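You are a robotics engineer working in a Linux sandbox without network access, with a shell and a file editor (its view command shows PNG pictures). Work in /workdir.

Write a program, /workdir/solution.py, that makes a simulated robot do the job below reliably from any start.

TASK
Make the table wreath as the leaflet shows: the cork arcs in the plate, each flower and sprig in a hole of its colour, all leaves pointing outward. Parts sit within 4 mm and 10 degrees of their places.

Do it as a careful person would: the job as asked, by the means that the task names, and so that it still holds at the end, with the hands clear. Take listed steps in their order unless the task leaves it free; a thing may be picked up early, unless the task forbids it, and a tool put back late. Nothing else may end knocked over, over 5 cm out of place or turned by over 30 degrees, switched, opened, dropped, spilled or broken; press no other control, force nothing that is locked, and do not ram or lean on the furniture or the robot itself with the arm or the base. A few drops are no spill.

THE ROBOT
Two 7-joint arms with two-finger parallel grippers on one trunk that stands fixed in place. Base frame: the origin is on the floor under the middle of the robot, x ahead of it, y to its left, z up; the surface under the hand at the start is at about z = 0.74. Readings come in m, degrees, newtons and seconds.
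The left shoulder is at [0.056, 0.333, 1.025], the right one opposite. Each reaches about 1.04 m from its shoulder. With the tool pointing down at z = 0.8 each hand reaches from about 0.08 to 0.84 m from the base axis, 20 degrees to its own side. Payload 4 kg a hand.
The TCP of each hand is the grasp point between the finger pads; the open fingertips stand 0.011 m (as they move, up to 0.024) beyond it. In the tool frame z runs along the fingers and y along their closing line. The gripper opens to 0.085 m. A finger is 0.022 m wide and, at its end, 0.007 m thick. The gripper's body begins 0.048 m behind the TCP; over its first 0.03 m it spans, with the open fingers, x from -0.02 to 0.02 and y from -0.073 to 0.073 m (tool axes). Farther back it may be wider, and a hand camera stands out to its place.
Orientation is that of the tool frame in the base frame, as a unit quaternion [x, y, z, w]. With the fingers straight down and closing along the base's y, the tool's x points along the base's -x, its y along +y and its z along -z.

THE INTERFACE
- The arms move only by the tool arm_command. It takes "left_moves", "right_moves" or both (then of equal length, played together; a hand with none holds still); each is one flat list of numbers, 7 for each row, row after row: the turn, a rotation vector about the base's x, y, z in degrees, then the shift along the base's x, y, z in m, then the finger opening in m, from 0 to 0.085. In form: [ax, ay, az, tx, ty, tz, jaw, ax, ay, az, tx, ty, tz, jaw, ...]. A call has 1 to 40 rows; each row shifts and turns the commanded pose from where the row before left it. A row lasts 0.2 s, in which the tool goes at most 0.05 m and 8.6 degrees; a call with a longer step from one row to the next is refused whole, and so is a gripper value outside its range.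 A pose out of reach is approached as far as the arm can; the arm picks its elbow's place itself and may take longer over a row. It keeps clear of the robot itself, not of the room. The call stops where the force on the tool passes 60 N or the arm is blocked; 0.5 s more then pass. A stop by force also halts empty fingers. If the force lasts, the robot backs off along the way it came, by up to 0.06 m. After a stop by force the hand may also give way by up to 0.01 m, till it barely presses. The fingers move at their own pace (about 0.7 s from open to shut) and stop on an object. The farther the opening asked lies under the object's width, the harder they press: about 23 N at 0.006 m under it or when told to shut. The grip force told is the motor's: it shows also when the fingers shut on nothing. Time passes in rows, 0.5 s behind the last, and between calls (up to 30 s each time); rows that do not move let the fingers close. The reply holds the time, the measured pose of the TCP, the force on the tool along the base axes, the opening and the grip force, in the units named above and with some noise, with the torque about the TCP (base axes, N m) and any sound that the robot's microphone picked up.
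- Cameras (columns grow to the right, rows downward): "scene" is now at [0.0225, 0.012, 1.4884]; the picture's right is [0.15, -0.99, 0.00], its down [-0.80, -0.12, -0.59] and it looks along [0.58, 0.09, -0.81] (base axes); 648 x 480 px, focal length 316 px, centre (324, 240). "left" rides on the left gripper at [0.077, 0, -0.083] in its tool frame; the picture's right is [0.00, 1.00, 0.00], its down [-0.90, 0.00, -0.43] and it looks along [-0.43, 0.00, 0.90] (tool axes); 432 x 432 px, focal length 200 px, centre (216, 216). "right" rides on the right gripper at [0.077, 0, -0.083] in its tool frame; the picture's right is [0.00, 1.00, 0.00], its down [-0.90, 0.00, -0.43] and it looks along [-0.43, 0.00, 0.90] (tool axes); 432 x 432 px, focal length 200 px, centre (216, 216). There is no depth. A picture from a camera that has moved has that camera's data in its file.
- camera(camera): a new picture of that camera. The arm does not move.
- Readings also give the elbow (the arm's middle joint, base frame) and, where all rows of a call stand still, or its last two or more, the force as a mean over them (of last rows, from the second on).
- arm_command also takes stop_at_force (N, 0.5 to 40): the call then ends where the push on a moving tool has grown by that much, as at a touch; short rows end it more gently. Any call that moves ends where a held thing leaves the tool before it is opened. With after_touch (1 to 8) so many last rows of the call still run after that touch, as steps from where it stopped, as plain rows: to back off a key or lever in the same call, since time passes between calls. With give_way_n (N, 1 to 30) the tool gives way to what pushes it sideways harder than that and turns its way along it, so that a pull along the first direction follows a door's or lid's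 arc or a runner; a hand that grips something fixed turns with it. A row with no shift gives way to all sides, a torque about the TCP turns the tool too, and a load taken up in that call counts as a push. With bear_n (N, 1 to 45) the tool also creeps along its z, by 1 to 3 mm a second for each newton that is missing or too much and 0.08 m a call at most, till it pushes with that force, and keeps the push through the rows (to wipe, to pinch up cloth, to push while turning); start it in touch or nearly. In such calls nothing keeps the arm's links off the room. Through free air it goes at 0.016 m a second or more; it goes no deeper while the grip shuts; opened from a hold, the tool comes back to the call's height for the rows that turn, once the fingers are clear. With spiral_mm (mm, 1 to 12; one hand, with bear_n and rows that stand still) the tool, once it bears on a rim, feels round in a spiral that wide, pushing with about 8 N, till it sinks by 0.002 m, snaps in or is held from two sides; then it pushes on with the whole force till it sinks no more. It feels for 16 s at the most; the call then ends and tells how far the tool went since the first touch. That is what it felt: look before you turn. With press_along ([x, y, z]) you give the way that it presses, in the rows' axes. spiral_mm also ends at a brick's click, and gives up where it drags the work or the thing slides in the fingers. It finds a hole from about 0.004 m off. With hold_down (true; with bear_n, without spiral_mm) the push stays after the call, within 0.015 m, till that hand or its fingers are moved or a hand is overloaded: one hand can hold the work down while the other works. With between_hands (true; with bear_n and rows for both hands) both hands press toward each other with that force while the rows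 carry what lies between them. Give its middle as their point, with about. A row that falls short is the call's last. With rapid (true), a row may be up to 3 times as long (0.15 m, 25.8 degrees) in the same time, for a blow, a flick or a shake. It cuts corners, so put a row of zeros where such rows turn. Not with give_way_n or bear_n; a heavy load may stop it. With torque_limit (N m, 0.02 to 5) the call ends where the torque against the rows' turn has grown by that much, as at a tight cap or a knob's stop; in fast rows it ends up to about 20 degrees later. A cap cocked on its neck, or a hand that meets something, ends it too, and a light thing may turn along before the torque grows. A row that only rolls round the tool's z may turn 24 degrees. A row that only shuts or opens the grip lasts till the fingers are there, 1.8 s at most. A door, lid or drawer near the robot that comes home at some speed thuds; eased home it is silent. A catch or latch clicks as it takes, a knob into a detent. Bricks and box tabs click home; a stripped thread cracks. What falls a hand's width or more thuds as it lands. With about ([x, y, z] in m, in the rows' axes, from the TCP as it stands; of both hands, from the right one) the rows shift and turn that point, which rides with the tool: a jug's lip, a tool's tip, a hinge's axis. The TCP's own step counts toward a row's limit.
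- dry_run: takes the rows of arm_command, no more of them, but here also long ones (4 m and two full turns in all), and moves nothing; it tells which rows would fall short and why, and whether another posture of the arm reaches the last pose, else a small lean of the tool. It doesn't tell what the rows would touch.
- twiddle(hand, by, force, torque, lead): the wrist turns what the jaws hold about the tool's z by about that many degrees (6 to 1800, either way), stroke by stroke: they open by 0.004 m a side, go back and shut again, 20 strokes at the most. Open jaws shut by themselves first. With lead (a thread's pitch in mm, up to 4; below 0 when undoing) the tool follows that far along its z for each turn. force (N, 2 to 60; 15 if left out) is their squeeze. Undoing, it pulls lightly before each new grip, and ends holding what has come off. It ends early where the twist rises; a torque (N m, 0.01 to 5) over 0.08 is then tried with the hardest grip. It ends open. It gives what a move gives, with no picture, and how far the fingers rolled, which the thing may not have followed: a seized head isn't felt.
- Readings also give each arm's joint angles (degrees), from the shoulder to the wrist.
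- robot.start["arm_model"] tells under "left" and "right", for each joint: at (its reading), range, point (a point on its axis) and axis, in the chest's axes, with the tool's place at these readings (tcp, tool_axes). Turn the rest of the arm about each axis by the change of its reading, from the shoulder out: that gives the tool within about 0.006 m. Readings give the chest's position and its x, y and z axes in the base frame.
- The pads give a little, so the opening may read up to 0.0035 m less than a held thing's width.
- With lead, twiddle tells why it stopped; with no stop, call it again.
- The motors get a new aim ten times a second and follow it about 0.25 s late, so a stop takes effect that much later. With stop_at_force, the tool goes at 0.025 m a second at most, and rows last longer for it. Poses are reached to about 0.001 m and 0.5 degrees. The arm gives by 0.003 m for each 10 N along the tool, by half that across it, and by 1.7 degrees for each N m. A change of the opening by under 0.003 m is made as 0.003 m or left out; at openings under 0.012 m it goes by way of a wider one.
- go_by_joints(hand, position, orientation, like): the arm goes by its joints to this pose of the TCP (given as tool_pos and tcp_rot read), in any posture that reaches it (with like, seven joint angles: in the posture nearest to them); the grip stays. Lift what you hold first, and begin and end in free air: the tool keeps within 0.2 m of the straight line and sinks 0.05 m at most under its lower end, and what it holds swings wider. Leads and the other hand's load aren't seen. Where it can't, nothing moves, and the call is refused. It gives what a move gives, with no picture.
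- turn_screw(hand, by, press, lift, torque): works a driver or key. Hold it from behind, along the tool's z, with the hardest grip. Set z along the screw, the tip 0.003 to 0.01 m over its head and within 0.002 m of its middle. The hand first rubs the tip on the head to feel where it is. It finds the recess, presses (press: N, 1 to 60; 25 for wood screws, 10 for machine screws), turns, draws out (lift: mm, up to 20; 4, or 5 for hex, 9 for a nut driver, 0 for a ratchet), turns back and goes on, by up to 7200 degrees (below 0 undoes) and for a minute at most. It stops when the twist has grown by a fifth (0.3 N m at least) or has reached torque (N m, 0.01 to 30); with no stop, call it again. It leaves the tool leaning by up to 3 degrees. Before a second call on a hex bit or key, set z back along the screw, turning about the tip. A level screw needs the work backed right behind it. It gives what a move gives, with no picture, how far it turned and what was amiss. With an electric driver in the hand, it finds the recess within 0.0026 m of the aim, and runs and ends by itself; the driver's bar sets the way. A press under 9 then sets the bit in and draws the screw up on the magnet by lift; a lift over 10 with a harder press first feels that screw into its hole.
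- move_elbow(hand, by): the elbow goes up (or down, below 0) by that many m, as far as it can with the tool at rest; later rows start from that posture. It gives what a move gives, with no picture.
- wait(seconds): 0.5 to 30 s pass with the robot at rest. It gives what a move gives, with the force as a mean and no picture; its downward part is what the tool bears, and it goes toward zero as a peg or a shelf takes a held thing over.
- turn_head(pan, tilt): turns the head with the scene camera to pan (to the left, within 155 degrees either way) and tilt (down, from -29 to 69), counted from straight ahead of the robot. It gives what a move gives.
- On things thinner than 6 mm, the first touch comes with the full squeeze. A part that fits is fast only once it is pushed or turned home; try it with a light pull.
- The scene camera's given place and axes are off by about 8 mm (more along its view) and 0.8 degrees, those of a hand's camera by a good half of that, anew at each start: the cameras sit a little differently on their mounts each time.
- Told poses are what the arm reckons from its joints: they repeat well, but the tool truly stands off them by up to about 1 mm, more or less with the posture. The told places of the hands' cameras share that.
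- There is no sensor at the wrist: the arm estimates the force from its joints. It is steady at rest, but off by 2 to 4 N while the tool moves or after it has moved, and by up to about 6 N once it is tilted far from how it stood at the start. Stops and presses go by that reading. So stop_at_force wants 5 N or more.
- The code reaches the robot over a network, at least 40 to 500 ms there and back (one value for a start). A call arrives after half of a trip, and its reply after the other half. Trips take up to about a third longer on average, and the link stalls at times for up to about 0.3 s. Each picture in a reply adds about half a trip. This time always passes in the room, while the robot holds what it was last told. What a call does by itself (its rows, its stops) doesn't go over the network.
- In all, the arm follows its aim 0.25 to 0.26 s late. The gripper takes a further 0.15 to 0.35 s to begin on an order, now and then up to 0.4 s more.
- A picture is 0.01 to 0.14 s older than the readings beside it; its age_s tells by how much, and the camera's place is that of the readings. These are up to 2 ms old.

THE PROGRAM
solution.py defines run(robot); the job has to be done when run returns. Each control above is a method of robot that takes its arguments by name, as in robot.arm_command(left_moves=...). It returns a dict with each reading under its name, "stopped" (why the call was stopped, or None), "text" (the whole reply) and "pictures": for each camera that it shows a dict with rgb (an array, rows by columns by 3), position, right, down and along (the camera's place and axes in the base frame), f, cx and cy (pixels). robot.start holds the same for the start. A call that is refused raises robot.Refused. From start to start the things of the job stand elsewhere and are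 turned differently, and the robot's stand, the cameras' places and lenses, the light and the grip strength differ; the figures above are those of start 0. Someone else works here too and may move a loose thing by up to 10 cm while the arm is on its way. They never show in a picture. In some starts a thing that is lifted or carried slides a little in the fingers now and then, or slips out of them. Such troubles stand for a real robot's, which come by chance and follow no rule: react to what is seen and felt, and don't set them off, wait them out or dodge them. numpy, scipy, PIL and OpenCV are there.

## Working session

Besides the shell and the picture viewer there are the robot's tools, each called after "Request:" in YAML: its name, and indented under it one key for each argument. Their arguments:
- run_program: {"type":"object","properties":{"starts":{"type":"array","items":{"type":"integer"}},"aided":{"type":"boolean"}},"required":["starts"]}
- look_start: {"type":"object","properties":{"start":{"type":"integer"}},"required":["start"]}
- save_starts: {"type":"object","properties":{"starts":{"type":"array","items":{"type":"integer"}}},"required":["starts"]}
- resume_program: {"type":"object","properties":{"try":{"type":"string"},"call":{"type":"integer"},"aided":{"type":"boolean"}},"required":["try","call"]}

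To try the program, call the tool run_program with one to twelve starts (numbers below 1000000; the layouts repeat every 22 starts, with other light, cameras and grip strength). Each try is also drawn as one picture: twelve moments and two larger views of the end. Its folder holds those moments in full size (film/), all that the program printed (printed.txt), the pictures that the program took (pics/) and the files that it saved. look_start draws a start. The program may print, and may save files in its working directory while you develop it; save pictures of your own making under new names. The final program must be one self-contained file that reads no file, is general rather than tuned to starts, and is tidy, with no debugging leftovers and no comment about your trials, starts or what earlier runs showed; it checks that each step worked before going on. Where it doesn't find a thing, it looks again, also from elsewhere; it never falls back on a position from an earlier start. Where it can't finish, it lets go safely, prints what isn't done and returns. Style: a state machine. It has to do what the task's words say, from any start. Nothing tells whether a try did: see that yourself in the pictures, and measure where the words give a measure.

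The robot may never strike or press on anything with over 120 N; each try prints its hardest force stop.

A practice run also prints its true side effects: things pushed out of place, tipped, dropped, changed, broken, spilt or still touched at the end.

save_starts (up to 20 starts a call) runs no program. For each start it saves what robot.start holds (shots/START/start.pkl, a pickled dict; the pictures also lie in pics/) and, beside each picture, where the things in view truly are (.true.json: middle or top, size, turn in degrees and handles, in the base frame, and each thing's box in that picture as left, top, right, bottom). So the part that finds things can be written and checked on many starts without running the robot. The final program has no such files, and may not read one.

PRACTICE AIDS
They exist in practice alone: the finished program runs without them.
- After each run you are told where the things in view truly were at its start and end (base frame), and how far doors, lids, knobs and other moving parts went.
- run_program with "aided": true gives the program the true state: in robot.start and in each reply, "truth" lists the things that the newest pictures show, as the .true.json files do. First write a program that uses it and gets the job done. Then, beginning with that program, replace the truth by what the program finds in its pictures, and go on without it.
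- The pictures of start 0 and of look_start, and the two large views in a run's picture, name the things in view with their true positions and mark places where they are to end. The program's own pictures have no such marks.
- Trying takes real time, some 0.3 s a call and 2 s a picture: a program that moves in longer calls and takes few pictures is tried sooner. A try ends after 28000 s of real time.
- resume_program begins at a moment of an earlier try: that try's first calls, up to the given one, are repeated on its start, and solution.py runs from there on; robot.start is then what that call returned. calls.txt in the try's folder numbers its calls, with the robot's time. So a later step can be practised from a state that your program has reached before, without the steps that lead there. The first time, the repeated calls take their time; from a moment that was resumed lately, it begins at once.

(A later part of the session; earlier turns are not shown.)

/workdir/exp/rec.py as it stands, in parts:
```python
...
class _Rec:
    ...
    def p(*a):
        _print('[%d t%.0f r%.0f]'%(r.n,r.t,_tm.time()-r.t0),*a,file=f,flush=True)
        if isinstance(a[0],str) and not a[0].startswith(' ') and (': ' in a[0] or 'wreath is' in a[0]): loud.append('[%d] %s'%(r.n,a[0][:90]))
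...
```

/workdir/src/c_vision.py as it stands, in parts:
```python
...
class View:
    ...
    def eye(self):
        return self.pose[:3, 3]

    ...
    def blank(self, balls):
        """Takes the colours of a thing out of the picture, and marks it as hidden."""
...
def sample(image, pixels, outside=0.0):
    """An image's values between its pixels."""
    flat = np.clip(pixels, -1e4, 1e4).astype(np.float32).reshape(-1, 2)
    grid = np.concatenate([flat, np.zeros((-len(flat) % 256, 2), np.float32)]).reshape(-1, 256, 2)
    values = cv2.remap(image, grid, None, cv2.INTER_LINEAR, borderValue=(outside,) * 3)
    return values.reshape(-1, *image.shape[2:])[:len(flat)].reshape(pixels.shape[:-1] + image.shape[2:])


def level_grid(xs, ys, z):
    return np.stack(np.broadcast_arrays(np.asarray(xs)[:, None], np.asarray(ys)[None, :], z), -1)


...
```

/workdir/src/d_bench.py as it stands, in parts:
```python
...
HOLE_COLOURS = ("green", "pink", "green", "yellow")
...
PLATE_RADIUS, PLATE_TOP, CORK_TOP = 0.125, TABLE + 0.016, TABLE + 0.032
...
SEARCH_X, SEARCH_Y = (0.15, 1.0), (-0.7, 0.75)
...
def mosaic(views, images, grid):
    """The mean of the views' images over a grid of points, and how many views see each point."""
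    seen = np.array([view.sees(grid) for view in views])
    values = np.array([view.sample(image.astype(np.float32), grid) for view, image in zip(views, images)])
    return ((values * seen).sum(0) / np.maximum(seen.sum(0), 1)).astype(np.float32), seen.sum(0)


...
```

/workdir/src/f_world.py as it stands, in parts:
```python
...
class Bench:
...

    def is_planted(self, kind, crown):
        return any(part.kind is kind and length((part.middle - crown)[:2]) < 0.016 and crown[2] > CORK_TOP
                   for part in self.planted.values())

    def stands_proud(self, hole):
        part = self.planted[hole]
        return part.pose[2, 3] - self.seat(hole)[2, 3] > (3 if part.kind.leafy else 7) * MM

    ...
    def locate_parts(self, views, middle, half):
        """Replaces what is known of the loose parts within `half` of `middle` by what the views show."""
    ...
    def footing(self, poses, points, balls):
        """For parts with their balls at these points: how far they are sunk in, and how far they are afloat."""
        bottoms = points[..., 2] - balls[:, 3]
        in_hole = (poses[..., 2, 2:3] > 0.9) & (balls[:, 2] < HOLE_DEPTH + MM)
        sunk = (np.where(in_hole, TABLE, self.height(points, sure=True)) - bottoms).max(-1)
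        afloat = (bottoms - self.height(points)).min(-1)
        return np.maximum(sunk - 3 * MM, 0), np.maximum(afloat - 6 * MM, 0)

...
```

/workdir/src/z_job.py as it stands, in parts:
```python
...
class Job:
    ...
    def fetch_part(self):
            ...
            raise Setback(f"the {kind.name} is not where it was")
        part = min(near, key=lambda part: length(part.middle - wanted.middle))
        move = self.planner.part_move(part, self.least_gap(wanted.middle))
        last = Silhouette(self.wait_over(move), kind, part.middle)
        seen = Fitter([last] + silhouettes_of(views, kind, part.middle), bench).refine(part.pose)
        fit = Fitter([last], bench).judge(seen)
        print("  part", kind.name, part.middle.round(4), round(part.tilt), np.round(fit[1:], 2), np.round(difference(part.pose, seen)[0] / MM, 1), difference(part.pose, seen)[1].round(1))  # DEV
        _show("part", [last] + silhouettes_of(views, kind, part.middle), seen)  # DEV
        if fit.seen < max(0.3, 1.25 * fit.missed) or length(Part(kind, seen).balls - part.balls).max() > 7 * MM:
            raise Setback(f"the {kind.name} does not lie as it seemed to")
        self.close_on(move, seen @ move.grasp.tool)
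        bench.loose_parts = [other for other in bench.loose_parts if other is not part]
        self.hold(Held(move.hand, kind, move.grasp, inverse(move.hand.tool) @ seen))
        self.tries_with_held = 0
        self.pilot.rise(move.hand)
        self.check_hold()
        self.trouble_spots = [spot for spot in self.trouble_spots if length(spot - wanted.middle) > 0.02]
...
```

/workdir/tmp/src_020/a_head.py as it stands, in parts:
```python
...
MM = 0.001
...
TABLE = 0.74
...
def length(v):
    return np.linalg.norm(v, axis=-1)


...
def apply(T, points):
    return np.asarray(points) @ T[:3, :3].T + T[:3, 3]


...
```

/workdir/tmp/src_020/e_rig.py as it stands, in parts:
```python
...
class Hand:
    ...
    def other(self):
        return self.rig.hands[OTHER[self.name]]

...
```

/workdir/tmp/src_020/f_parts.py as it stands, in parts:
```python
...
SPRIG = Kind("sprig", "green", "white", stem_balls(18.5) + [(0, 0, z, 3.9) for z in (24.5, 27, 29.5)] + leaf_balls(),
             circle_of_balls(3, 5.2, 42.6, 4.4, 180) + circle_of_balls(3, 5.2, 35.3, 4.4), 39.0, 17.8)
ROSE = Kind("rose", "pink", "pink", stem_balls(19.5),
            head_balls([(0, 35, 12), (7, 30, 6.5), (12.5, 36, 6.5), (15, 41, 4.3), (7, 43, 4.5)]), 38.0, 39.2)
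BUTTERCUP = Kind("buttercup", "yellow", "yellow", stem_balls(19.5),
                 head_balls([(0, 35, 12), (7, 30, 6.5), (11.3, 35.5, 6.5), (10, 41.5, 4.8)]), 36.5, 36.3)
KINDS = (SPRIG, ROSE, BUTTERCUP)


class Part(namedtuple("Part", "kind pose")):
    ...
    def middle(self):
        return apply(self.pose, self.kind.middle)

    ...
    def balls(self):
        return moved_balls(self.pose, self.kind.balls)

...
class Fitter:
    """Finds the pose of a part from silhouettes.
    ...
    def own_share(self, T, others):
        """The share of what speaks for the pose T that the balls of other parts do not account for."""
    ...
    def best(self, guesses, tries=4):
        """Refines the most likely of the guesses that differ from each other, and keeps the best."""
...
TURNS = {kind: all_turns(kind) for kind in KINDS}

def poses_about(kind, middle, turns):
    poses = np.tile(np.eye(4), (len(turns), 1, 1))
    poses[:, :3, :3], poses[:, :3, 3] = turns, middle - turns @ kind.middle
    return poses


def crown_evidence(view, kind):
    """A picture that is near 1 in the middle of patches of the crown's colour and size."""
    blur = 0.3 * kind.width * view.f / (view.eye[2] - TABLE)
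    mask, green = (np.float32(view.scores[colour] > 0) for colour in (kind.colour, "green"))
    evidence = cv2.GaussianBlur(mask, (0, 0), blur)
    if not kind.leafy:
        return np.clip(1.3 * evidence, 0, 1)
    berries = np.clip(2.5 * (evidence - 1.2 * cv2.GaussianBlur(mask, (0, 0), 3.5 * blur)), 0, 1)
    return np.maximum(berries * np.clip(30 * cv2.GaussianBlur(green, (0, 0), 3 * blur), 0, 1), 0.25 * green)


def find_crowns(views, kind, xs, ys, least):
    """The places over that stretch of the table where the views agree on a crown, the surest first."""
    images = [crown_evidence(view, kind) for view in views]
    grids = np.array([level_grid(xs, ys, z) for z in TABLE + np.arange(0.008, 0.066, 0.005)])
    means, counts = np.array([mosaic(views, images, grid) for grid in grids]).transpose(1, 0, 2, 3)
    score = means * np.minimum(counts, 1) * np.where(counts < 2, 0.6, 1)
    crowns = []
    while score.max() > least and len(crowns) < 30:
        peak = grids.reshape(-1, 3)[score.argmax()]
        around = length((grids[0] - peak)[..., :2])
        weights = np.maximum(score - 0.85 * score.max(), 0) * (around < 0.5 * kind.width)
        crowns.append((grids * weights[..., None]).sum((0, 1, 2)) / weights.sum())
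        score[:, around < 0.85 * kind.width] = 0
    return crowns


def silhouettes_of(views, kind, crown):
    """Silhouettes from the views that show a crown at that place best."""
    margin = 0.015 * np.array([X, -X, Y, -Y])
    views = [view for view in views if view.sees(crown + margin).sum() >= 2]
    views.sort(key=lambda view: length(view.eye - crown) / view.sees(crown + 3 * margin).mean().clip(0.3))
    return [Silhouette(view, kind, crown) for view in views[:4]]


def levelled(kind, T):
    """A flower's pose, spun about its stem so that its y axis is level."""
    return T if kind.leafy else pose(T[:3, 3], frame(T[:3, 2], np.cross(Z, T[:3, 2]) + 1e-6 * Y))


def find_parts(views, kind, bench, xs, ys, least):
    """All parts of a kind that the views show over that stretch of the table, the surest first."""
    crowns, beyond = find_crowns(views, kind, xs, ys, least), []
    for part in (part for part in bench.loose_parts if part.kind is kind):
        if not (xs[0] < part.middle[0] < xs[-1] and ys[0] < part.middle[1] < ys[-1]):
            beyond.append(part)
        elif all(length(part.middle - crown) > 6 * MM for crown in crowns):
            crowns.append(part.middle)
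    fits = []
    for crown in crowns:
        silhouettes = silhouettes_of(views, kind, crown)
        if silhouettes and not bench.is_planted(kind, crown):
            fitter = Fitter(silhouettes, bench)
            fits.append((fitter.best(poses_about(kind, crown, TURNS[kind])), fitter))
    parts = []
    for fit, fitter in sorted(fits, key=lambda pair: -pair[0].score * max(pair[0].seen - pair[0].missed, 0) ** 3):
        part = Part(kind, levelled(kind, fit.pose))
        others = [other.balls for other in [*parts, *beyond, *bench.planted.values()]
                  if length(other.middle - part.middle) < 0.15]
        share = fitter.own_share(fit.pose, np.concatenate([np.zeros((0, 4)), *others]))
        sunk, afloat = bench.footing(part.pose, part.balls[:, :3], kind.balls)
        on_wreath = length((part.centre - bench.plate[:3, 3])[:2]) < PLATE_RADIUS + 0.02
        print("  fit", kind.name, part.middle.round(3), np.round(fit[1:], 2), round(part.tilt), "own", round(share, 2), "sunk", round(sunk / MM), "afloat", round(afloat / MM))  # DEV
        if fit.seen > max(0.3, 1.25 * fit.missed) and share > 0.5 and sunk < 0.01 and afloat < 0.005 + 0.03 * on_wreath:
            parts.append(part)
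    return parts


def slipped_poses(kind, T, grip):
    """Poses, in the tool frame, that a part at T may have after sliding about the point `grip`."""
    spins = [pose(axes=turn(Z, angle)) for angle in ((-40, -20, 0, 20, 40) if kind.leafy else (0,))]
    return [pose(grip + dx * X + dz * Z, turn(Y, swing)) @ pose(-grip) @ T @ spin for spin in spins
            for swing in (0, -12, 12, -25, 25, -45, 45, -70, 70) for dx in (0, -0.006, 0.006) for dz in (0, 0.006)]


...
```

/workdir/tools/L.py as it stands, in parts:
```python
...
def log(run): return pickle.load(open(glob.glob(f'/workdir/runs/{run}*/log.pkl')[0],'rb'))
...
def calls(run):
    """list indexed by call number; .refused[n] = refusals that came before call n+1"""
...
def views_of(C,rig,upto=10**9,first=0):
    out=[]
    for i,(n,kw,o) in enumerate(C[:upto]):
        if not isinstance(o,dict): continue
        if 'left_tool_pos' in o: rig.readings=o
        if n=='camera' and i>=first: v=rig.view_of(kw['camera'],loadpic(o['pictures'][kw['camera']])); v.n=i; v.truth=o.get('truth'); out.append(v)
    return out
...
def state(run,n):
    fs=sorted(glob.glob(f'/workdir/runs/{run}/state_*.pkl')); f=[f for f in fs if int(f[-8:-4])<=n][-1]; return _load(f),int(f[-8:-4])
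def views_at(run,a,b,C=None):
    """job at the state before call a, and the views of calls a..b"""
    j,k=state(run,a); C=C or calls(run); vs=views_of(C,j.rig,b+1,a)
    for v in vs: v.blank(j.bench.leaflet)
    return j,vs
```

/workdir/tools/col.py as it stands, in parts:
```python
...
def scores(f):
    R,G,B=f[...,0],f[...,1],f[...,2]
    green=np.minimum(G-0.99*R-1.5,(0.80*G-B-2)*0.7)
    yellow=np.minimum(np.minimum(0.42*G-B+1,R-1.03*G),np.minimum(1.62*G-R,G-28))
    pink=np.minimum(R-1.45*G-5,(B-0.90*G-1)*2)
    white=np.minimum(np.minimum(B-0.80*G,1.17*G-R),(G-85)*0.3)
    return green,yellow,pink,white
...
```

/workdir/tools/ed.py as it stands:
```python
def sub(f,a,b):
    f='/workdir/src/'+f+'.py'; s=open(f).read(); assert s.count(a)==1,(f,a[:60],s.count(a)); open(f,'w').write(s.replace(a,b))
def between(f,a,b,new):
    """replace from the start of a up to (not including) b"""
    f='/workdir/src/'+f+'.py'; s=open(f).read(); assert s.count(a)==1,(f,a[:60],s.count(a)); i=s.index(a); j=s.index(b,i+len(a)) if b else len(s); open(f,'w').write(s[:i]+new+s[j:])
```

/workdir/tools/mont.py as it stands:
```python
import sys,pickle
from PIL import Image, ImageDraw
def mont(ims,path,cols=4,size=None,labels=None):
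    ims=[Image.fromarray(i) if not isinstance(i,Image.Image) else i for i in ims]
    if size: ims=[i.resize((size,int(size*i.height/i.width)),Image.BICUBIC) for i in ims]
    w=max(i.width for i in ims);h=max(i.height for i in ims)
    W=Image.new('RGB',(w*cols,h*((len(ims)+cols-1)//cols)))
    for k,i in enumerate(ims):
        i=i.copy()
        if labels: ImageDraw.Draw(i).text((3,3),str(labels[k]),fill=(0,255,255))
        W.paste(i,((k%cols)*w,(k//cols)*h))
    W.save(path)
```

```bash
cd /workdir && cat tools/L.py; cat tools/expo.py; cat exp/state.py; ls tools tmp/*.py
```

```text
import glob,sys,pickle,numpy as np
sys.path.insert(0,'/workdir/tools')
for _f in sorted(glob.glob('/workdir/src/[a-z]_*.py')):
    exec(compile(open(_f).read(),_f,'exec'),globals())
from mont import mont
exec(open('/workdir/exp/state.py').read())
def _state(job,state): print(state.__name__)
np.set_printoptions(precision=4,suppress=True,linewidth=170)
def start(s): return pickle.load(open(f'/workdir/shots/{s}/start.pkl','rb'))
def log(run): return pickle.load(open(glob.glob(f'/workdir/runs/{run}*/log.pkl')[0],'rb'))
class FakeRobot:
    def __init__(s,S): s.start=S
def replay(rig,entry):
    tag,cam,o,rd=entry[:4]; rig.readings=rd; return rig.view_of(cam,o['pictures'][cam])
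from PIL import Image
class Calls(list): pass
def calls(run):
    """list indexed by call number; .refused[n] = refusals that came before call n+1"""
    d=glob.glob(f'/workdir/runs/{run}')[0]; out=Calls(); out.refused={}
    import os
    base=int(open(d+'/resumed.txt').read().split()[1]) if os.path.exists(d+'/resumed.txt') else 0
    out+=[('none',{},{})]*base
    with open(d+'/calls.pkl','rb') as f:
        while True:
            try: e=pickle.load(f)
            except (EOFError,pickle.UnpicklingError): break
            if isinstance(e[2],dict) or run in ('012_start0',): out.append(e)
            else: out.refused.setdefault(len(out)-1,[]).append(e)
    pics=sorted(glob.glob(d+'/pics/*.png'),key=lambda p:int(os.path.basename(p).split('_')[0]))
    for c in ('scene','left','right'):
        if not base and c in out[0][2].get('pictures',{}): out[0][2]['pictures'][c]['rgb']=np.array(Image.open(f'{d}/pics/000_{c}.png').convert('RGB'))
    want=[p for n,kw,o in out[base+1:] if isinstance(o,dict) for p in o.get('pictures',{}).values()]
    for p,f in zip(want,pics[len(pics)-len(want):]): p['file']=f
    return out
def loadpic(p):
    if 'rgb' not in p: p['rgb']=np.array(Image.open(p['file']).convert('RGB'))
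    return p
def views_of(C,rig,upto=10**9,first=0):
    out=[]
    for i,(n,kw,o) in enumerate(C[:upto]):
        if not isinstance(o,dict): continue
        if 'left_tool_pos' in o: rig.readings=o
        if n=='camera' and i>=first: v=rig.view_of(kw['camera'],loadpic(o['pictures'][kw['camera']])); v.n=i; v.truth=o.get('truth'); out.append(v)
    return out
def truth_of(C):
    T={}
    for n,kw,o in C:
        if isinstance(o,dict):
            for t in o.get('truth') or []: T[(t['name'],tuple(t['centre']))]=t
    return list(T.values())
import os
if os.path.exists('/workdir/tmp/a.png'): os.remove('/workdir/tmp/a.png')
def masks(view,near,half=0.05,size=130):
    c,d=view.project(near); r=half*view.f/d; k=size/2/r; M=np.array([[k,0,size/2-k*c[0]],[0,k,size/2-k*c[1]]])
    im=cv2.warpAffine(view.rgb.clip(0,255).astype(np.uint8),M,(size,size),flags=cv2.INTER_CUBIC); o=im//3
    o[cv2.warpAffine(view.blocked,M,(size,size))>0]=(0,0,90)
    for n,col in (('white',(220,220,255)),('pink',(255,0,128)),('yellow',(255,255,0)),('green',(0,255,0))): o[cv2.warpAffine(view.scores[n],M,(size,size))>0]=col
    return [im,o]
class Stop(BaseException): pass
class Replay:
    class Refused(Exception): pass
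    def __init__(s,C,upto,hook=None): s.C=C; s.start=C[0][2]; s.n=0; s.upto=upto; s.hook=hook
    def __getattr__(s,name):
        def call(**kw):
            if s.hook: s.hook(s.n)
            pend=s.C.refused.get(s.n)
            if pend and pend[0][0]==name: raise s.Refused(pend.pop(0)[2])
            s.n+=1
            if s.n>s.upto: raise Stop()
            n,k,o=s.C[s.n]
            if n!=name: print('DIVERGED',s.n,n,name); raise Stop()
            if not isinstance(o,dict): raise s.Refused(o)
            for p in o.get('pictures',{}).values(): loadpic(p)
            return o
        return call
def job_at(C,upto,hook=None,quiet=True):
    r=Replay(C,upto); j=Job(r)
    if hook: r.hook=lambda n:hook(j,n)
    import io,contextlib
    try:
        with contextlib.redirect_stdout(io.StringIO() if quiet else sys.stdout): j.run()
    except Stop: pass
    return j
def job_from(run,state,upto,hook=None,quiet=True):
    C=calls(run); r=Replay(C,upto); r.n=state; j=_load(f'/workdir/runs/{run}/state_{state:04d}.pkl',r)
    if hook: r.hook=lambda n:hook(j,n)
    import io,contextlib
    try:
        with contextlib.redirect_stdout(io.StringIO() if quiet else sys.stdout): j.run()
    except Stop: pass
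    return j
def strip(rows,path='tmp/a.png'):
    rows=[np.hstack(r) for r in rows]; w=max(r.shape[1] for r in rows)
    Image.fromarray(np.vstack([np.pad(r,((0,0),(0,w-r.shape[1]),(0,0))) for r in rows])).save(path)
def V(d):
    v=View.__new__(View); v.__dict__.update(d); return v

def state(run,n):
    fs=sorted(glob.glob(f'/workdir/runs/{run}/state_*.pkl')); f=[f for f in fs if int(f[-8:-4])<=n][-1]; return _load(f),int(f[-8:-4])
def views_at(run,a,b,C=None):
    """job at the state before call a, and the views of calls a..b"""
    j,k=state(run,a); C=C or calls(run); vs=views_of(C,j.rig,b+1,a)
    for v in vs: v.blank(j.bench.leaflet)
    return j,vs
import sys; sys.path.insert(0,'tools')
from L import *
out=[]
for s in sorted(int(d) for d in os.listdir('shots')):
    S=start(s); rig=Rig(FakeRobot(S))
    for c in ('scene','left','right'):
        g=rig.gains[c]; rig.gains[c]=np.ones(3); v=rig.view_of(c,S['pictures'][c])
        top = level_grid(np.linspace(0.3, 0.7, 60), np.linspace(-0.35, 0.45, 120), TABLE).reshape(-1, 3)
        seen = v.sample(v.rgb, top[v.sees(top)])
        wood = seen[(seen[:, 1] > np.percentile(seen[:, 1], 35)) & (seen[:, 2] < 0.92 * seen[:, 0])]
        G=v.rgb[...,1]; hp=G-cv2.blur(G,(3,3))
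        out.append((s,c,*np.median(wood,0),(wood[:,0]>250).mean(),g[0],g[2],np.median(np.abs(hp)),np.percentile(np.abs(hp),99.5)/np.median(wood[:,1])*100))
pickle.dump(out,open('tmp/expo.pkl','wb'))
for c in ('scene','hand'):
    A=np.array([o[2:] for o in out if (o[1]=='scene')==(c=='scene')])
    print(c,len(A)); print(np.percentile(A,[0,2,10,50,90,98,100],axis=0).round(2))
for o in sorted(out,key=lambda o:-o[3])[:22]+sorted(out,key=lambda o:o[3])[:8]: print(o[:2],np.round(o[2:],2))
import pickle as _pk
def _dump(job,path):
    G=globals(); robot=job.rig.robot
    class P(_pk.Pickler):
        def persistent_id(s,o):
            if o is robot: return ('robot',0)
            if isinstance(o,Kind): return ('kind',o.name)
            if isinstance(o,View) or o is job.bench.relief and o is not None: return ('none',0)
            if isinstance(o,type) and G.get(o.__name__) is o and o.__module__==Job.__module__: return ('cls',o.__name__)
            if isinstance(o,dict) and o is job.rig.readings and o.get('pictures'): return ('dict',_pk.dumps({k:v for k,v in o.items() if k!='pictures'}).hex())
    with open(path,'wb') as f: P(f).dump(job)
def _load(path,robot=None):
    G=globals()
    class U(_pk.Unpickler):
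        def persistent_load(s,p):
            return robot if p[0]=='robot' else {k.name:k for k in KINDS}[p[1]] if p[0]=='kind' else None if p[0]=='none' else G[p[1]] if p[0]=='cls' else _pk.loads(bytes.fromhex(p[1]))
    job=U(open(path,'rb')).load()
    if job.bench.plate is not None: job.bench.draw_relief()
    job.planner.tables={}
    return job
def draw(view,parts,near,half=0.06,size=240,carrier=np.eye(4)):
    c,d=view.project(apply(carrier,near)); r=half*view.f/d; k=size/2/r
    im=cv2.warpAffine(view.rgb.clip(0,255).astype(np.uint8),np.array([[k,0,size/2-k*c[0]],[0,k,size/2-k*c[1]]]),(size,size),flags=cv2.INTER_CUBIC)
    for p in parts:
        b=moved_balls(carrier,p.balls); px,dd=view.project(b[:,:3])
        for grp,col in ((p.kind.green,(0,255,255)),(~p.kind.green,(255,0,255))):
            m=np.zeros((size,size),np.uint8)
            for u,z,rr in zip(px[grp],dd[grp],b[grp,3]): cv2.circle(m,tuple(np.round(((u-c)*k+size/2)*16).astype(int).tolist()),int(rr*view.f/z*k*16),1,-1,shift=4)
            cv2.drawContours(im,cv2.findContours(m,cv2.RETR_EXTERNAL,cv2.CHAIN_APPROX_NONE)[0],-1,col,1)
    return im
def sil(s,P,half=0.045,size=260,near=None):
    """silhouette support with model overlay"""
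    c,l=s.project((apply(P,[0.018*s.kind.leafy,0,0.026]) if near is None else near)[None]); c=c[0]; k=size/2/(half*s.f/l[0,2]); M=np.array([[k,0,size/2-k*c[0]],[0,k,size/2-k*c[1]]])
    g,w=(cv2.warpAffine(x,M,(size,size)) for x in s.support)
    im=np.full((size,size,3),60,np.uint8); im[g<-0.5]=(0,0,0); im[w>0.5]=(110,110,160); im[g>0.5]=(0,130,0)
    px,l=s.project(apply(P,s.kind.balls[:,:3]))
    for grp,col in ((s.kind.green,(0,255,255)),(~s.kind.green,(255,0,255))):
        m=np.zeros((size,size),np.uint8)
        for u,z,rr in zip(px[grp],l[grp,2],s.kind.balls[grp,3]): cv2.circle(m,tuple(np.round(((u-c)*k+size/2)*16).astype(int).tolist()),int(rr*s.f/z*k*16),1,-1,shift=4)
        cv2.drawContours(im,cv2.findContours(m,cv2.RETR_EXTERNAL,cv2.CHAIN_APPROX_NONE)[0],-1,col,1)
    for o in s.outlines[0]: cv2.circle(im,tuple(np.round((o-c)*k+size/2).astype(int).tolist()),1,(255,255,0),-1)
    return im
def _show(tag,sils,P):
    from PIL import Image
    k=sils[0].kind; near=apply(P,[0.018*k.leafy,0,0.026]); row=[]
    for s in sils: row+=[draw(s.view,[Part(k,P)],near,0.045,160,s.view.pose@inverse(s.camera)),sil(s,P,size=160)]
    if _N[0]: Image.fromarray(np.hstack(row)).save('show_%04d_%s.png'%(_N[0].n,tag))
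_N=[None]
def _truth(near,bench=None):
    T=getattr(_N[0],'truth',None) or []
    t=min([t for t in T if 'cork' not in t['name'] and 'plate' not in t['name']],key=lambda t:length(t['centre']-near),default=None)
    if t is None or length(t['centre']-near)>0.02: return ''
    yaw=t['yaw']; out='TRUE %s %s'%(t['centre'],{k:v for k,v in t.items() if 'tilt' in k or 'lean' in k})
    pl=[p for p in T if 'plate' in p['name']]
    if bench and pl and 'sprig' in t['name']:
        a=bearing(np.array(t['centre'])-pl[0]['centre']); out+=' twist %.1f'%wrap(yaw-(11.25+45*round((a-11.25-pl[0]['yaw'])/45)+pl[0]['yaw']))
    return out
def _held(s,sights):
    if _N[0]:
        with open('held.pkl','ab') as f: _pk.dump(dict(n=_N[0].n,kind=s.held.kind.name,family=s.held.grasp.family,width=s.held.grasp.width,prior=s.held.pose,hand=s.held.hand.name,sights=[(v.n,v.camera,v.pose,np.packbits(v.raw_blocked),s.rig.gains[v.camera],t) for v,t in sights],parts=[(p.kind.name,p.pose) for p in [*s.bench.loose_parts,*s.bench.planted.values()]],leaflet=s.bench.leaflet),f)
tmp/arctest.py
tmp/e.py
tmp/gf.py
tmp/p.py
tmp/q.py
tmp/t.py
tmp/t1.py
tmp/t2.py
tmp/t3.py
tmp/t_survey.py

tools:
L.py
base.py
build.sh
col.py
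ed.py
expo.py
extract_held.py
heldtest.py
lg.sh
mont.py
pics.py
showlog.py
shows.py
tr.py
v0.py
```

```bash
cd /workdir && cp -r src tmp/src_027 && python3 - <<'E'
import sys; sys.path.insert(0,'tools')
from ed import *
sub('c_vision','np.zeros((-len(flat) % 256, 2), np.float32)','np.zeros((256 - len(flat) % 256, 2), np.float32)')
sub('z_job','fit.seen < max(0.3, 1.25 * fit.missed) or length(Part','fit.seen < max(0.3, fit.missed) or length(Part')
sub('f_parts','''KINDS = (SPRIG, ROSE, BUTTERCUP)
''','''KINDS = (SPRIG, ROSE, BUTTERCUP)
LEAF_MIDDLE = MM * np.array([25, 0, 24.7])
''')
between('f_parts','def poses_about(','def crown_evidence','''def poses_about(kind, point, place):
    """Poses of all orientations that put a point of the part at the place."""
    poses = np.tile(np.eye(4), (len(TURNS[kind]), 1, 1))
    poses[:, :3, :3], poses[:, :3, 3] = TURNS[kind], place - TURNS[kind] @ point
    return poses


def patch_of(view, colour, blur):
    """The share of that colour round each pixel, blurred by so many m at the table's distance."""
    return cv2.GaussianBlur(np.float32(view.scores[colour] > 0), (0, 0), blur * view.f / (view.eye[2] - TABLE))


''')
between('f_parts','def crown_evidence','def silhouettes_of','''def crown_evidence(view, kind):
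    """A picture that is near 1 in the middle of patches of the crown's colour and size."""
    blur = 0.3 * kind.width
    evidence = patch_of(view, kind.colour, blur)
    if not kind.leafy:
        return np.clip(1.3 * evidence, 0, 1)
    berries = np.clip(2.5 * (evidence - 1.2 * patch_of(view, kind.colour, 3.5 * blur)), 0, 1)
    return np.maximum(berries * np.clip(30 * patch_of(view, "green", 3 * blur), 0, 1), 0.25 * (view.scores["green"] > 0))


def find_patches(views, images, xs, ys, least, width):
    """The places over that stretch of the table where the views' images agree on a thing, the surest first."""
    grids = np.array([level_grid(xs, ys, z) for z in TABLE + np.arange(0.008, 0.066, 0.005)])
    means, counts = np.array([mosaic(views, images, grid) for grid in grids]).transpose(1, 0, 2, 3)
    score = means * np.minimum(counts, 1) * np.where(counts < 2, 0.6, 1)
    places = []
    while score.max() > least and len(places) < 30:
        peak = grids.reshape(-1, 3)[score.argmax()]
        around = length((grids[0] - peak)[..., :2])
        weights = np.maximum(score - 0.85 * score.max(), 0) * (around < 0.5 * width)
        places.append((grids * weights[..., None]).sum((0, 1, 2)) / weights.sum())
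        score[:, around < 0.85 * width] = 0
    return places


''')
between('f_parts','def find_parts(','def slipped_poses','''def fit_parts(views, kind, bench, point, places, known):
    """The parts of a kind, other than the known ones, that have that point at one of the places."""
    fits = []
    for place in places:
        if silhouettes := silhouettes_of(views, kind, place):
            fitter = Fitter(silhouettes, bench)
            fits.append((fitter.best(poses_about(kind, point, place)), fitter))
    parts = []
    for fit, fitter in sorted(fits, key=lambda pair: -pair[0].score * max(pair[0].seen - pair[0].missed, 0) ** 3):
        part = Part(kind, levelled(kind, fit.pose))
        others = [other.balls for other in parts + known if length(other.middle - part.middle) < 0.15]
        share = fitter.own_share(fit.pose, np.concatenate([np.zeros((0, 4)), *others]))
        sunk, afloat = bench.footing(part.pose, part.balls[:, :3], kind.balls)
        on_wreath = length((part.centre - bench.plate[:3, 3])[:2]) < PLATE_RADIUS + 0.02
        print("  fit", kind.name, "leaf" * (point is LEAF_MIDDLE), part.middle.round(3), np.round(fit[1:], 2), round(part.tilt), "own", round(share, 2), "sunk", round(sunk / MM), "afloat", round(afloat / MM))  # DEV
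        if fit.seen > max(0.3, 1.25 * fit.missed) and share > 0.5 and sunk < 0.01 and afloat < 0.005 + 0.03 * on_wreath:
            parts.append(part)
    return parts


def find_parts(views, kind, bench, xs, ys, least):
    """All parts of a kind that the views show over that stretch of the table: by their crowns, else by their leaves."""
    crowns = find_patches(views, [crown_evidence(view, kind) for view in views], xs, ys, least, kind.width)
    known = list(bench.planted.values())
    for part in (part for part in bench.loose_parts if part.kind is kind):
        if not (xs[0] < part.middle[0] < xs[-1] and ys[0] < part.middle[1] < ys[-1]):
            known.append(part)
        elif all(length(part.middle - crown) > 6 * MM for crown in crowns):
            crowns.append(part.middle)
    crowns = [crown for crown in crowns if not bench.is_planted(kind, crown)]
    parts = fit_parts(views, kind, bench, kind.middle, crowns, known)
    if kind.leafy:
        known += parts
        leaves = [leaf for leaf in find_patches(views, [patch_of(view, "green", 7 * MM) for view in views], xs, ys, 0.5, 0.04)
                  if all(length(leaf - apply(part.pose, LEAF_MIDDLE)) > 0.025 for part in known if part.kind is kind)]
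        parts += fit_parts(views, kind, bench, LEAF_MIDDLE, leaves, known)
    return parts


''')
E
grep -n "poses_about\|find_crowns" src/*.py tools/*.py
cat > tmp/leaftest.py <<'E'
import sys,time; sys.path.insert(0,'tools')
from L import *
run='027_start43'; C=calls(run)
for a,b,m in ((656,661,(0.874,-0.285,0.76)),(694,700,(0.874,-0.285,0.76)),(582,589,(0.688,-0.4725,0.749))):
    j,vs=views_at(run,a,b,C); print(len(vs)); t=time.time()
    j.bench.locate_parts(vs,np.array(m),(0.05,0.05)); print(time.time()-t)
for a,b in ((1,32),(662,692)):
    j,vs=views_at(run,b+1,b+1,C); vs=[v for v in views_of(C,j.rig,b+1,a) if v.camera!='scene']
    for v in vs: v.blank(j.bench.leaflet)
    j.bench.loose_parts=[]; t=time.time()
    j.bench.locate_parts(vs,np.array([np.mean(SEARCH_X), j.bench.plate[1, 3], TABLE]), (0.4, 0.59)); print(time.time()-t,[sum(p.kind is k for p in j.bench.loose_parts) for k in KINDS])
E
python3 tmp/leaftest.py | grep -v 'rose\|butter'
```

```text
src/f_parts.py:303:def poses_about(kind, point, place):
src/f_parts.py:359:            fits.append((fitter.best(poses_about(kind, point, place)), fitter))
2
  fit sprig  [ 0.869 -0.258  0.792] [-341.71    0.35    0.55] 63 own 1.0 sunk 0 afloat 4
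  fit sprig  [ 0.87  -0.257  0.792] [-235.34    0.4     0.49] 84 own 1.0 sunk 0 afloat 3
  fit sprig  [ 0.861 -0.253  0.799] [-372.83    0.31    0.59] 60 own 1.0 sunk 0 afloat 10
  fit sprig  [ 0.868 -0.27   0.799] [-280.93    0.38    0.51] 58 own 1.0 sunk 0 afloat 5
  fit sprig  [ 0.874 -0.269  0.796] [-259.2     0.38    0.51] 63 own 1.0 sunk 0 afloat 0
  fit sprig  [ 0.862 -0.26   0.796] [-177.63    0.43    0.47] 78 own 1.0 sunk 0 afloat 5
  fit sprig  [ 0.873 -0.263  0.794] [-280.27    0.38    0.51] 66 own 1.0 sunk 0 afloat 3
  fit sprig  [ 0.849 -0.263  0.8  ] [-229.36    0.39    0.48] 64 own 1.0 sunk 0 afloat 10
  fit sprig  [ 0.849 -0.253  0.797] [-416.26    0.32    0.59] 61 own 1.0 sunk 0 afloat 11
  fit sprig  [ 0.884 -0.268  0.796] [-550.36    0.24    0.66] 61 own 1.0 sunk 0 afloat 4
  fit sprig  [ 0.874 -0.273  0.798] [-255.96    0.4     0.49] 64 own 1.0 sunk 0 afloat 4
  fit sprig leaf [ 0.899 -0.291  0.749] [849.82   0.73   0.07] 78 own 1.0 sunk 0 afloat 0
6.3835203647613525
3
  fit sprig  [ 0.866 -0.26   0.795] [-388.06    0.33    0.56] 59 own 1.0 sunk 0 afloat 5
  fit sprig  [ 0.859 -0.257  0.8  ] [-463.38    0.28    0.62] 50 own 1.0 sunk 0 afloat 13
  fit sprig  [ 0.87  -0.255  0.794] [-418.59    0.36    0.56] 28 own 1.0 sunk 0 afloat 13
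  fit sprig  [ 0.862 -0.257  0.797] [-339.16    0.37    0.54] 76 own 1.0 sunk 0 afloat 6
  fit sprig  [ 0.872 -0.26   0.793] [-369.16    0.34    0.56] 58 own 1.0 sunk 0 afloat 5
  fit sprig  [ 0.872 -0.261  0.792] [-319.31    0.37    0.53] 59 own 1.0 sunk 0 afloat 3
  fit sprig  [ 0.856 -0.263  0.795] [-195.02    0.43    0.46] 69 own 1.0 sunk 0 afloat 4
  fit sprig leaf [ 0.899 -0.291  0.75 ] [946.88   0.75   0.05] 77 own 1.0 sunk 0 afloat 0
  fit sprig leaf [ 0.88  -0.283  0.758] [131.63   0.46   0.35] 164 own 0.0 sunk 0 afloat 3
6.87047004699707
3
  fit sprig  [ 0.688 -0.473  0.749] [721.63   0.73   0.13] 79 own 1.0 sunk 0 afloat 0
  fit sprig  [ 0.688 -0.472  0.752] [689.58   0.72   0.15] 78 own 0.0 sunk 0 afloat 0
  fit sprig  [ 0.662 -0.463  0.779] [240.     0.58   0.3 ] 89 own 0.0 sunk 1 afloat 0
  fit sprig  [ 0.689 -0.478  0.779] [68.67  0.48  0.38] 81 own 0.02 sunk 0 afloat 0
2.595794200897217
  fit sprig  [ 0.393 -0.404  0.781] [1833.76    0.83    0.02] 7 own 1.0 sunk 0 afloat 0
  fit sprig  [ 0.531 -0.346  0.784] [1814.56    0.82    0.02] 5 own 1.0 sunk 0 afloat 0
  fit sprig  [ 0.394 -0.404  0.783] [1762.87    0.81    0.03] 10 own 0.0 sunk 0 afloat 0
  fit sprig  [ 0.391 -0.403  0.778] [1730.5     0.82    0.04] 5 own 0.0 sunk 0 afloat 0
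  fit sprig  [ 0.528 -0.345  0.787] [1551.21    0.76    0.05] 16 own 0.0 sunk 0 afloat 0
  fit sprig  [ 0.642 -0.285  0.75 ] [943.88   0.76   0.07] 79 own 1.0 sunk 0 afloat 0
  fit sprig  [ 0.51  -0.513  0.747] [811.76   0.72   0.05] 76 own 1.0 sunk 2 afloat 0
  fit sprig  [ 0.4   -0.486  0.75 ] [758.56   0.7    0.07] 77 own 1.0 sunk 0 afloat 0
  fit sprig  [ 0.374 -0.27   0.748] [657.91   0.66   0.1 ] 79 own 1.0 sunk 0 afloat 0
  fit sprig  [ 0.687 -0.474  0.748] [662.91   0.62   0.08] 78 own 1.0 sunk 0 afloat 0
  fit sprig  [ 0.508 -0.505  0.767] [318.01   0.62   0.17] 60 own 0.0 sunk 10 afloat 0
  fit sprig  [ 0.406 -0.474  0.783] [236.85   0.57   0.26] 71 own 0.0 sunk 0 afloat 0
  fit sprig  [ 0.66  -0.461  0.782] [35.43  0.46  0.33] 86 own 0.0 sunk 0 afloat 0
  fit sprig  [ 0.622 -0.249  0.794] [-531.19    0.07    0.46] 119 own 1.0 sunk 1 afloat 0
  fit sprig leaf [ 0.897 -0.29   0.749] [484.33   0.57   0.13] 77 own 1.0 sunk 0 afloat 0
  fit sprig leaf [ 0.696 -0.441  0.743] [300.38   0.59   0.21] 93 own 0.0 sunk 3 afloat 0
21.19543480873108 [8, 4, 4]
  fit sprig  [0.613 0.046 0.778] [1188.49    0.81    0.06] 16 own 0.03 sunk 12 afloat 0
  fit sprig  [0.543 0.106 0.759] [1114.95    0.72    0.11] 132 own 0.0 sunk 0 afloat 3
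  fit sprig  [0.471 0.062 0.79 ] [1153.77    0.71    0.15] 4 own 0.0 sunk 0 afloat 0
  fit sprig  [ 0.568 -0.145  0.764] [1168.97    0.68    0.13] 166 own 0.01 sunk 0 afloat 0
  fit sprig  [ 0.642 -0.108  0.763] [749.12   0.49   0.06] 111 own 0.01 sunk 0 afloat 0
  fit sprig  [ 0.629 -0.088  0.78 ] [604.41   0.52   0.16] 115 own 0.01 sunk 0 afloat 0
  fit sprig  [ 0.656 -0.082  0.755] [389.45   0.45   0.13] 79 own 0.01 sunk 0 afloat 0
  fit sprig  [ 0.447 -0.008  0.759] [39.11  0.76  0.12] 104 own 0.01 sunk 27 afloat 0
  fit sprig  [ 0.458 -0.054  0.754] [-173.69    0.72    0.16] 93 own 0.0 sunk 30 afloat 0
  fit sprig leaf [ 0.902 -0.291  0.747] [614.83   0.59   0.09] 77 own 1.0 sunk 1 afloat 0
  fit sprig leaf [ 0.646 -0.104  0.787] [402.54   0.47   0.1 ] 55 own 0.0 sunk 0 afloat 0
  fit sprig leaf [ 0.553 -0.126  0.775] [153.52   0.65   0.18] 104 own 0.01 sunk 23 afloat 0
20.641959190368652 [1, 4, 4]
```

```bash
cd /workdir && nproc && python3 - <<'E'
import sys; sys.path.insert(0,'tools')
from ed import *
sub('f_parts','''    return np.maximum(berries * np.clip(30 * patch_of(view, "green", 3 * blur), 0, 1), 0.25 * (view.scores["green"] > 0))
''','''    return berries * np.clip(30 * patch_of(view, "green", 3 * blur), 0, 1)
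''')
between('f_parts','def fit_parts(','def slipped_poses','''def find_seeds(views, kind, bench, xs, ys, least):
    """Where to look for parts of a kind: pairs of a point of the part (its crown or its leaf) and a place."""
    crowns = find_patches(views, [crown_evidence(view, kind) for view in views], xs, ys, least, kind.width)
    crowns += [part.middle for part in bench.loose_parts if part.kind is kind and within(part.middle, xs, ys)
               and all(length(part.middle - crown) > 6 * MM for crown in crowns)]
    seeds = [(kind.middle, crown) for crown in crowns]
    if kind.leafy:
        leaves = find_patches(views, [patch_of(view, "green", 7 * MM) for view in views], xs, ys, 0.5, 0.04)
        seeds += [(LEAF_MIDDLE, leaf) for leaf in leaves]
    return [(point, place) for point, place in seeds if not bench.is_planted(kind, point, place)]


def within(place, xs, ys):
    return xs[0] < place[0] < xs[-1] and ys[0] < place[1] < ys[-1]


def find_parts(views, kind, bench, xs, ys, least):
    """All parts of a kind that the views show over that stretch of the table, the surest first."""
    fits = []
    for point, place in find_seeds(views, kind, bench, xs, ys, least):
        if silhouettes := silhouettes_of(views, kind, place):
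            fitter = Fitter(silhouettes, bench)
            fits.append((fitter.best(poses_about(kind, point, place)), fitter))
            fitter.leaf = point is LEAF_MIDDLE  # DEV
    parts, beyond = [], [part for part in bench.loose_parts if part.kind is kind and not within(part.middle, xs, ys)]
    for fit, fitter in sorted(fits, key=lambda pair: -pair[0].score * max(pair[0].seen - pair[0].missed, 0) ** 3):
        part = Part(kind, levelled(kind, fit.pose))
        others = [other.balls for other in [*parts, *beyond, *bench.planted.values()]
                  if length(other.middle - part.middle) < 0.15]
        share = fitter.own_share(fit.pose, np.concatenate([np.zeros((0, 4)), *others]))
        sunk, afloat = bench.footing(part.pose, part.balls[:, :3], kind.balls)
        on_wreath = length((part.centre - bench.plate[:3, 3])[:2]) < PLATE_RADIUS + 0.02
        print("  fit", kind.name, "leaf" * fitter.leaf, part.middle.round(3), np.round(fit[1:], 2), round(part.tilt), "own", round(share, 2), "sunk", round(sunk / MM), "afloat", round(afloat / MM))  # DEV
        if fit.seen > max(0.3, 1.25 * fit.missed) and share > 0.5 and sunk < 0.01 and afloat < 0.005 + 0.03 * on_wreath:
            parts.append(part)
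    return parts


''')
between('f_world','    def is_planted(','    def stands_proud','''    def is_planted(self, kind, point, place):
        """Whether a planted part of the kind has that point of it at the place."""
        return any(part.kind is kind and length((apply(part.pose, point) - place)[:2]) < 0.016 and place[2] > CORK_TOP
                   for part in self.planted.values())

''')
E
grep -n "within" src/*.py | cut -c1-140
cat > tmp/survtest.py <<'E'
import sys,time,io,contextlib; sys.path.insert(0,'tools')
from L import *
import re
for run in sys.argv[1:]:
    if not os.path.exists(f'runs/{run}/log.txt'): continue
    C=calls(run); L=open(f'runs/{run}/log.txt').read().split('\n')
    for l in L:
        m=re.match(r'\[(\d+) .*\]   survey .* (\[\d+, \d+, \d+\])',l)
        if not m: continue
        b=int(m.group(1))
        if not os.path.exists(f'runs/{run}/state_{b:04d}.pkl'): continue
        j,_=state(run,b); old=j.bench.loose_parts
        vs=[v for v in views_of(C,j.rig,b+1,b-34 if b>34 else 1) if v.camera!='scene'][-14:]
        for v in vs: v.blank(j.bench.leaflet)
        j.bench.loose_parts=[]; t=time.time(); out=io.StringIO()
        with contextlib.redirect_stdout(out):
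            j.bench.locate_parts(vs,np.array([np.mean(SEARCH_X), j.bench.plate[1, 3], TABLE]), (0.4, 0.59))
        new=j.bench.loose_parts
        want=[4*HOLE_COLOURS.count(k.hole)-sum(p.kind is k for p in j.bench.planted.values()) for k in KINDS]
        d=[min([length(p.balls-q.balls).max() for q in old if q.kind is p.kind],default=9) for p in new if p.kind.leafy]
        print(run,b,'old',m.group(2),'new',[sum(p.kind is k for p in new) for k in KINDS],'want',want,'%.0fs'%(time.time()-t),np.round(np.array(d)/MM).astype(int),flush=True)
E
R=$(ls runs | grep '^018_\|^027_'); echo $R | xargs -n 5 -P 3 python3 tmp/survtest.py > tmp/surv.txt 2>&1; cat tmp/surv.txt
```

```text
2
src/d_bench.py:144:def same_arc(a, b, within=0.03):
src/d_bench.py:145:    return length(apply(a, ARC_MIDDLE) - apply(b, ARC_MIDDLE)) < within and angle_between(a[:3, 0], b[:3, 0]) < 20
src/d_bench.py:187:            within, beyond = (view.sample(view.scores["plate"], rim + (offsets + k * pixel)[:, None] * spokes)
src/d_bench.py:189:            edges.append((offsets, rise * (within > beyond) * (within > -3)))
src/e_rig.py:74:    def settle(self, T, within=0.4 * MM):
src/e_rig.py:79:            if not arrived or (length(shift) < within and length(spin) < 0.6):
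src/f_parts.py:356:    crowns += [part.middle for part in bench.loose_parts if part.kind is kind and within(part.middle, xs, ys)
src/f_parts.py:365:def within(place, xs, ys):
src/f_parts.py:377:    parts, beyond = [], [part for part in bench.loose_parts if part.kind is kind and not within(part.middle, xs, ys)]
src/f_world.py:49:        """Follows an arc that has shifted within the play that it has in the plate."""
src/f_world.py:125:        """Replaces what is known of the loose parts within `half` of `middle` by what the views show."""
src/f_world.py:193:            within = np.abs(length(local[:, :2]) - ARC_MIDDLE[0]) < (ARC_OUTER - ARC_INNER) / 2 + 2 * MM
src/f_world.py:194:            tops = tops[~(within & (local[:, 0] > 0.9 * np.abs(local[:, 1])))]
Still running in the background as job /tmp/bash_jobs.1000/c8555cfc35ad (pid 10582).
```

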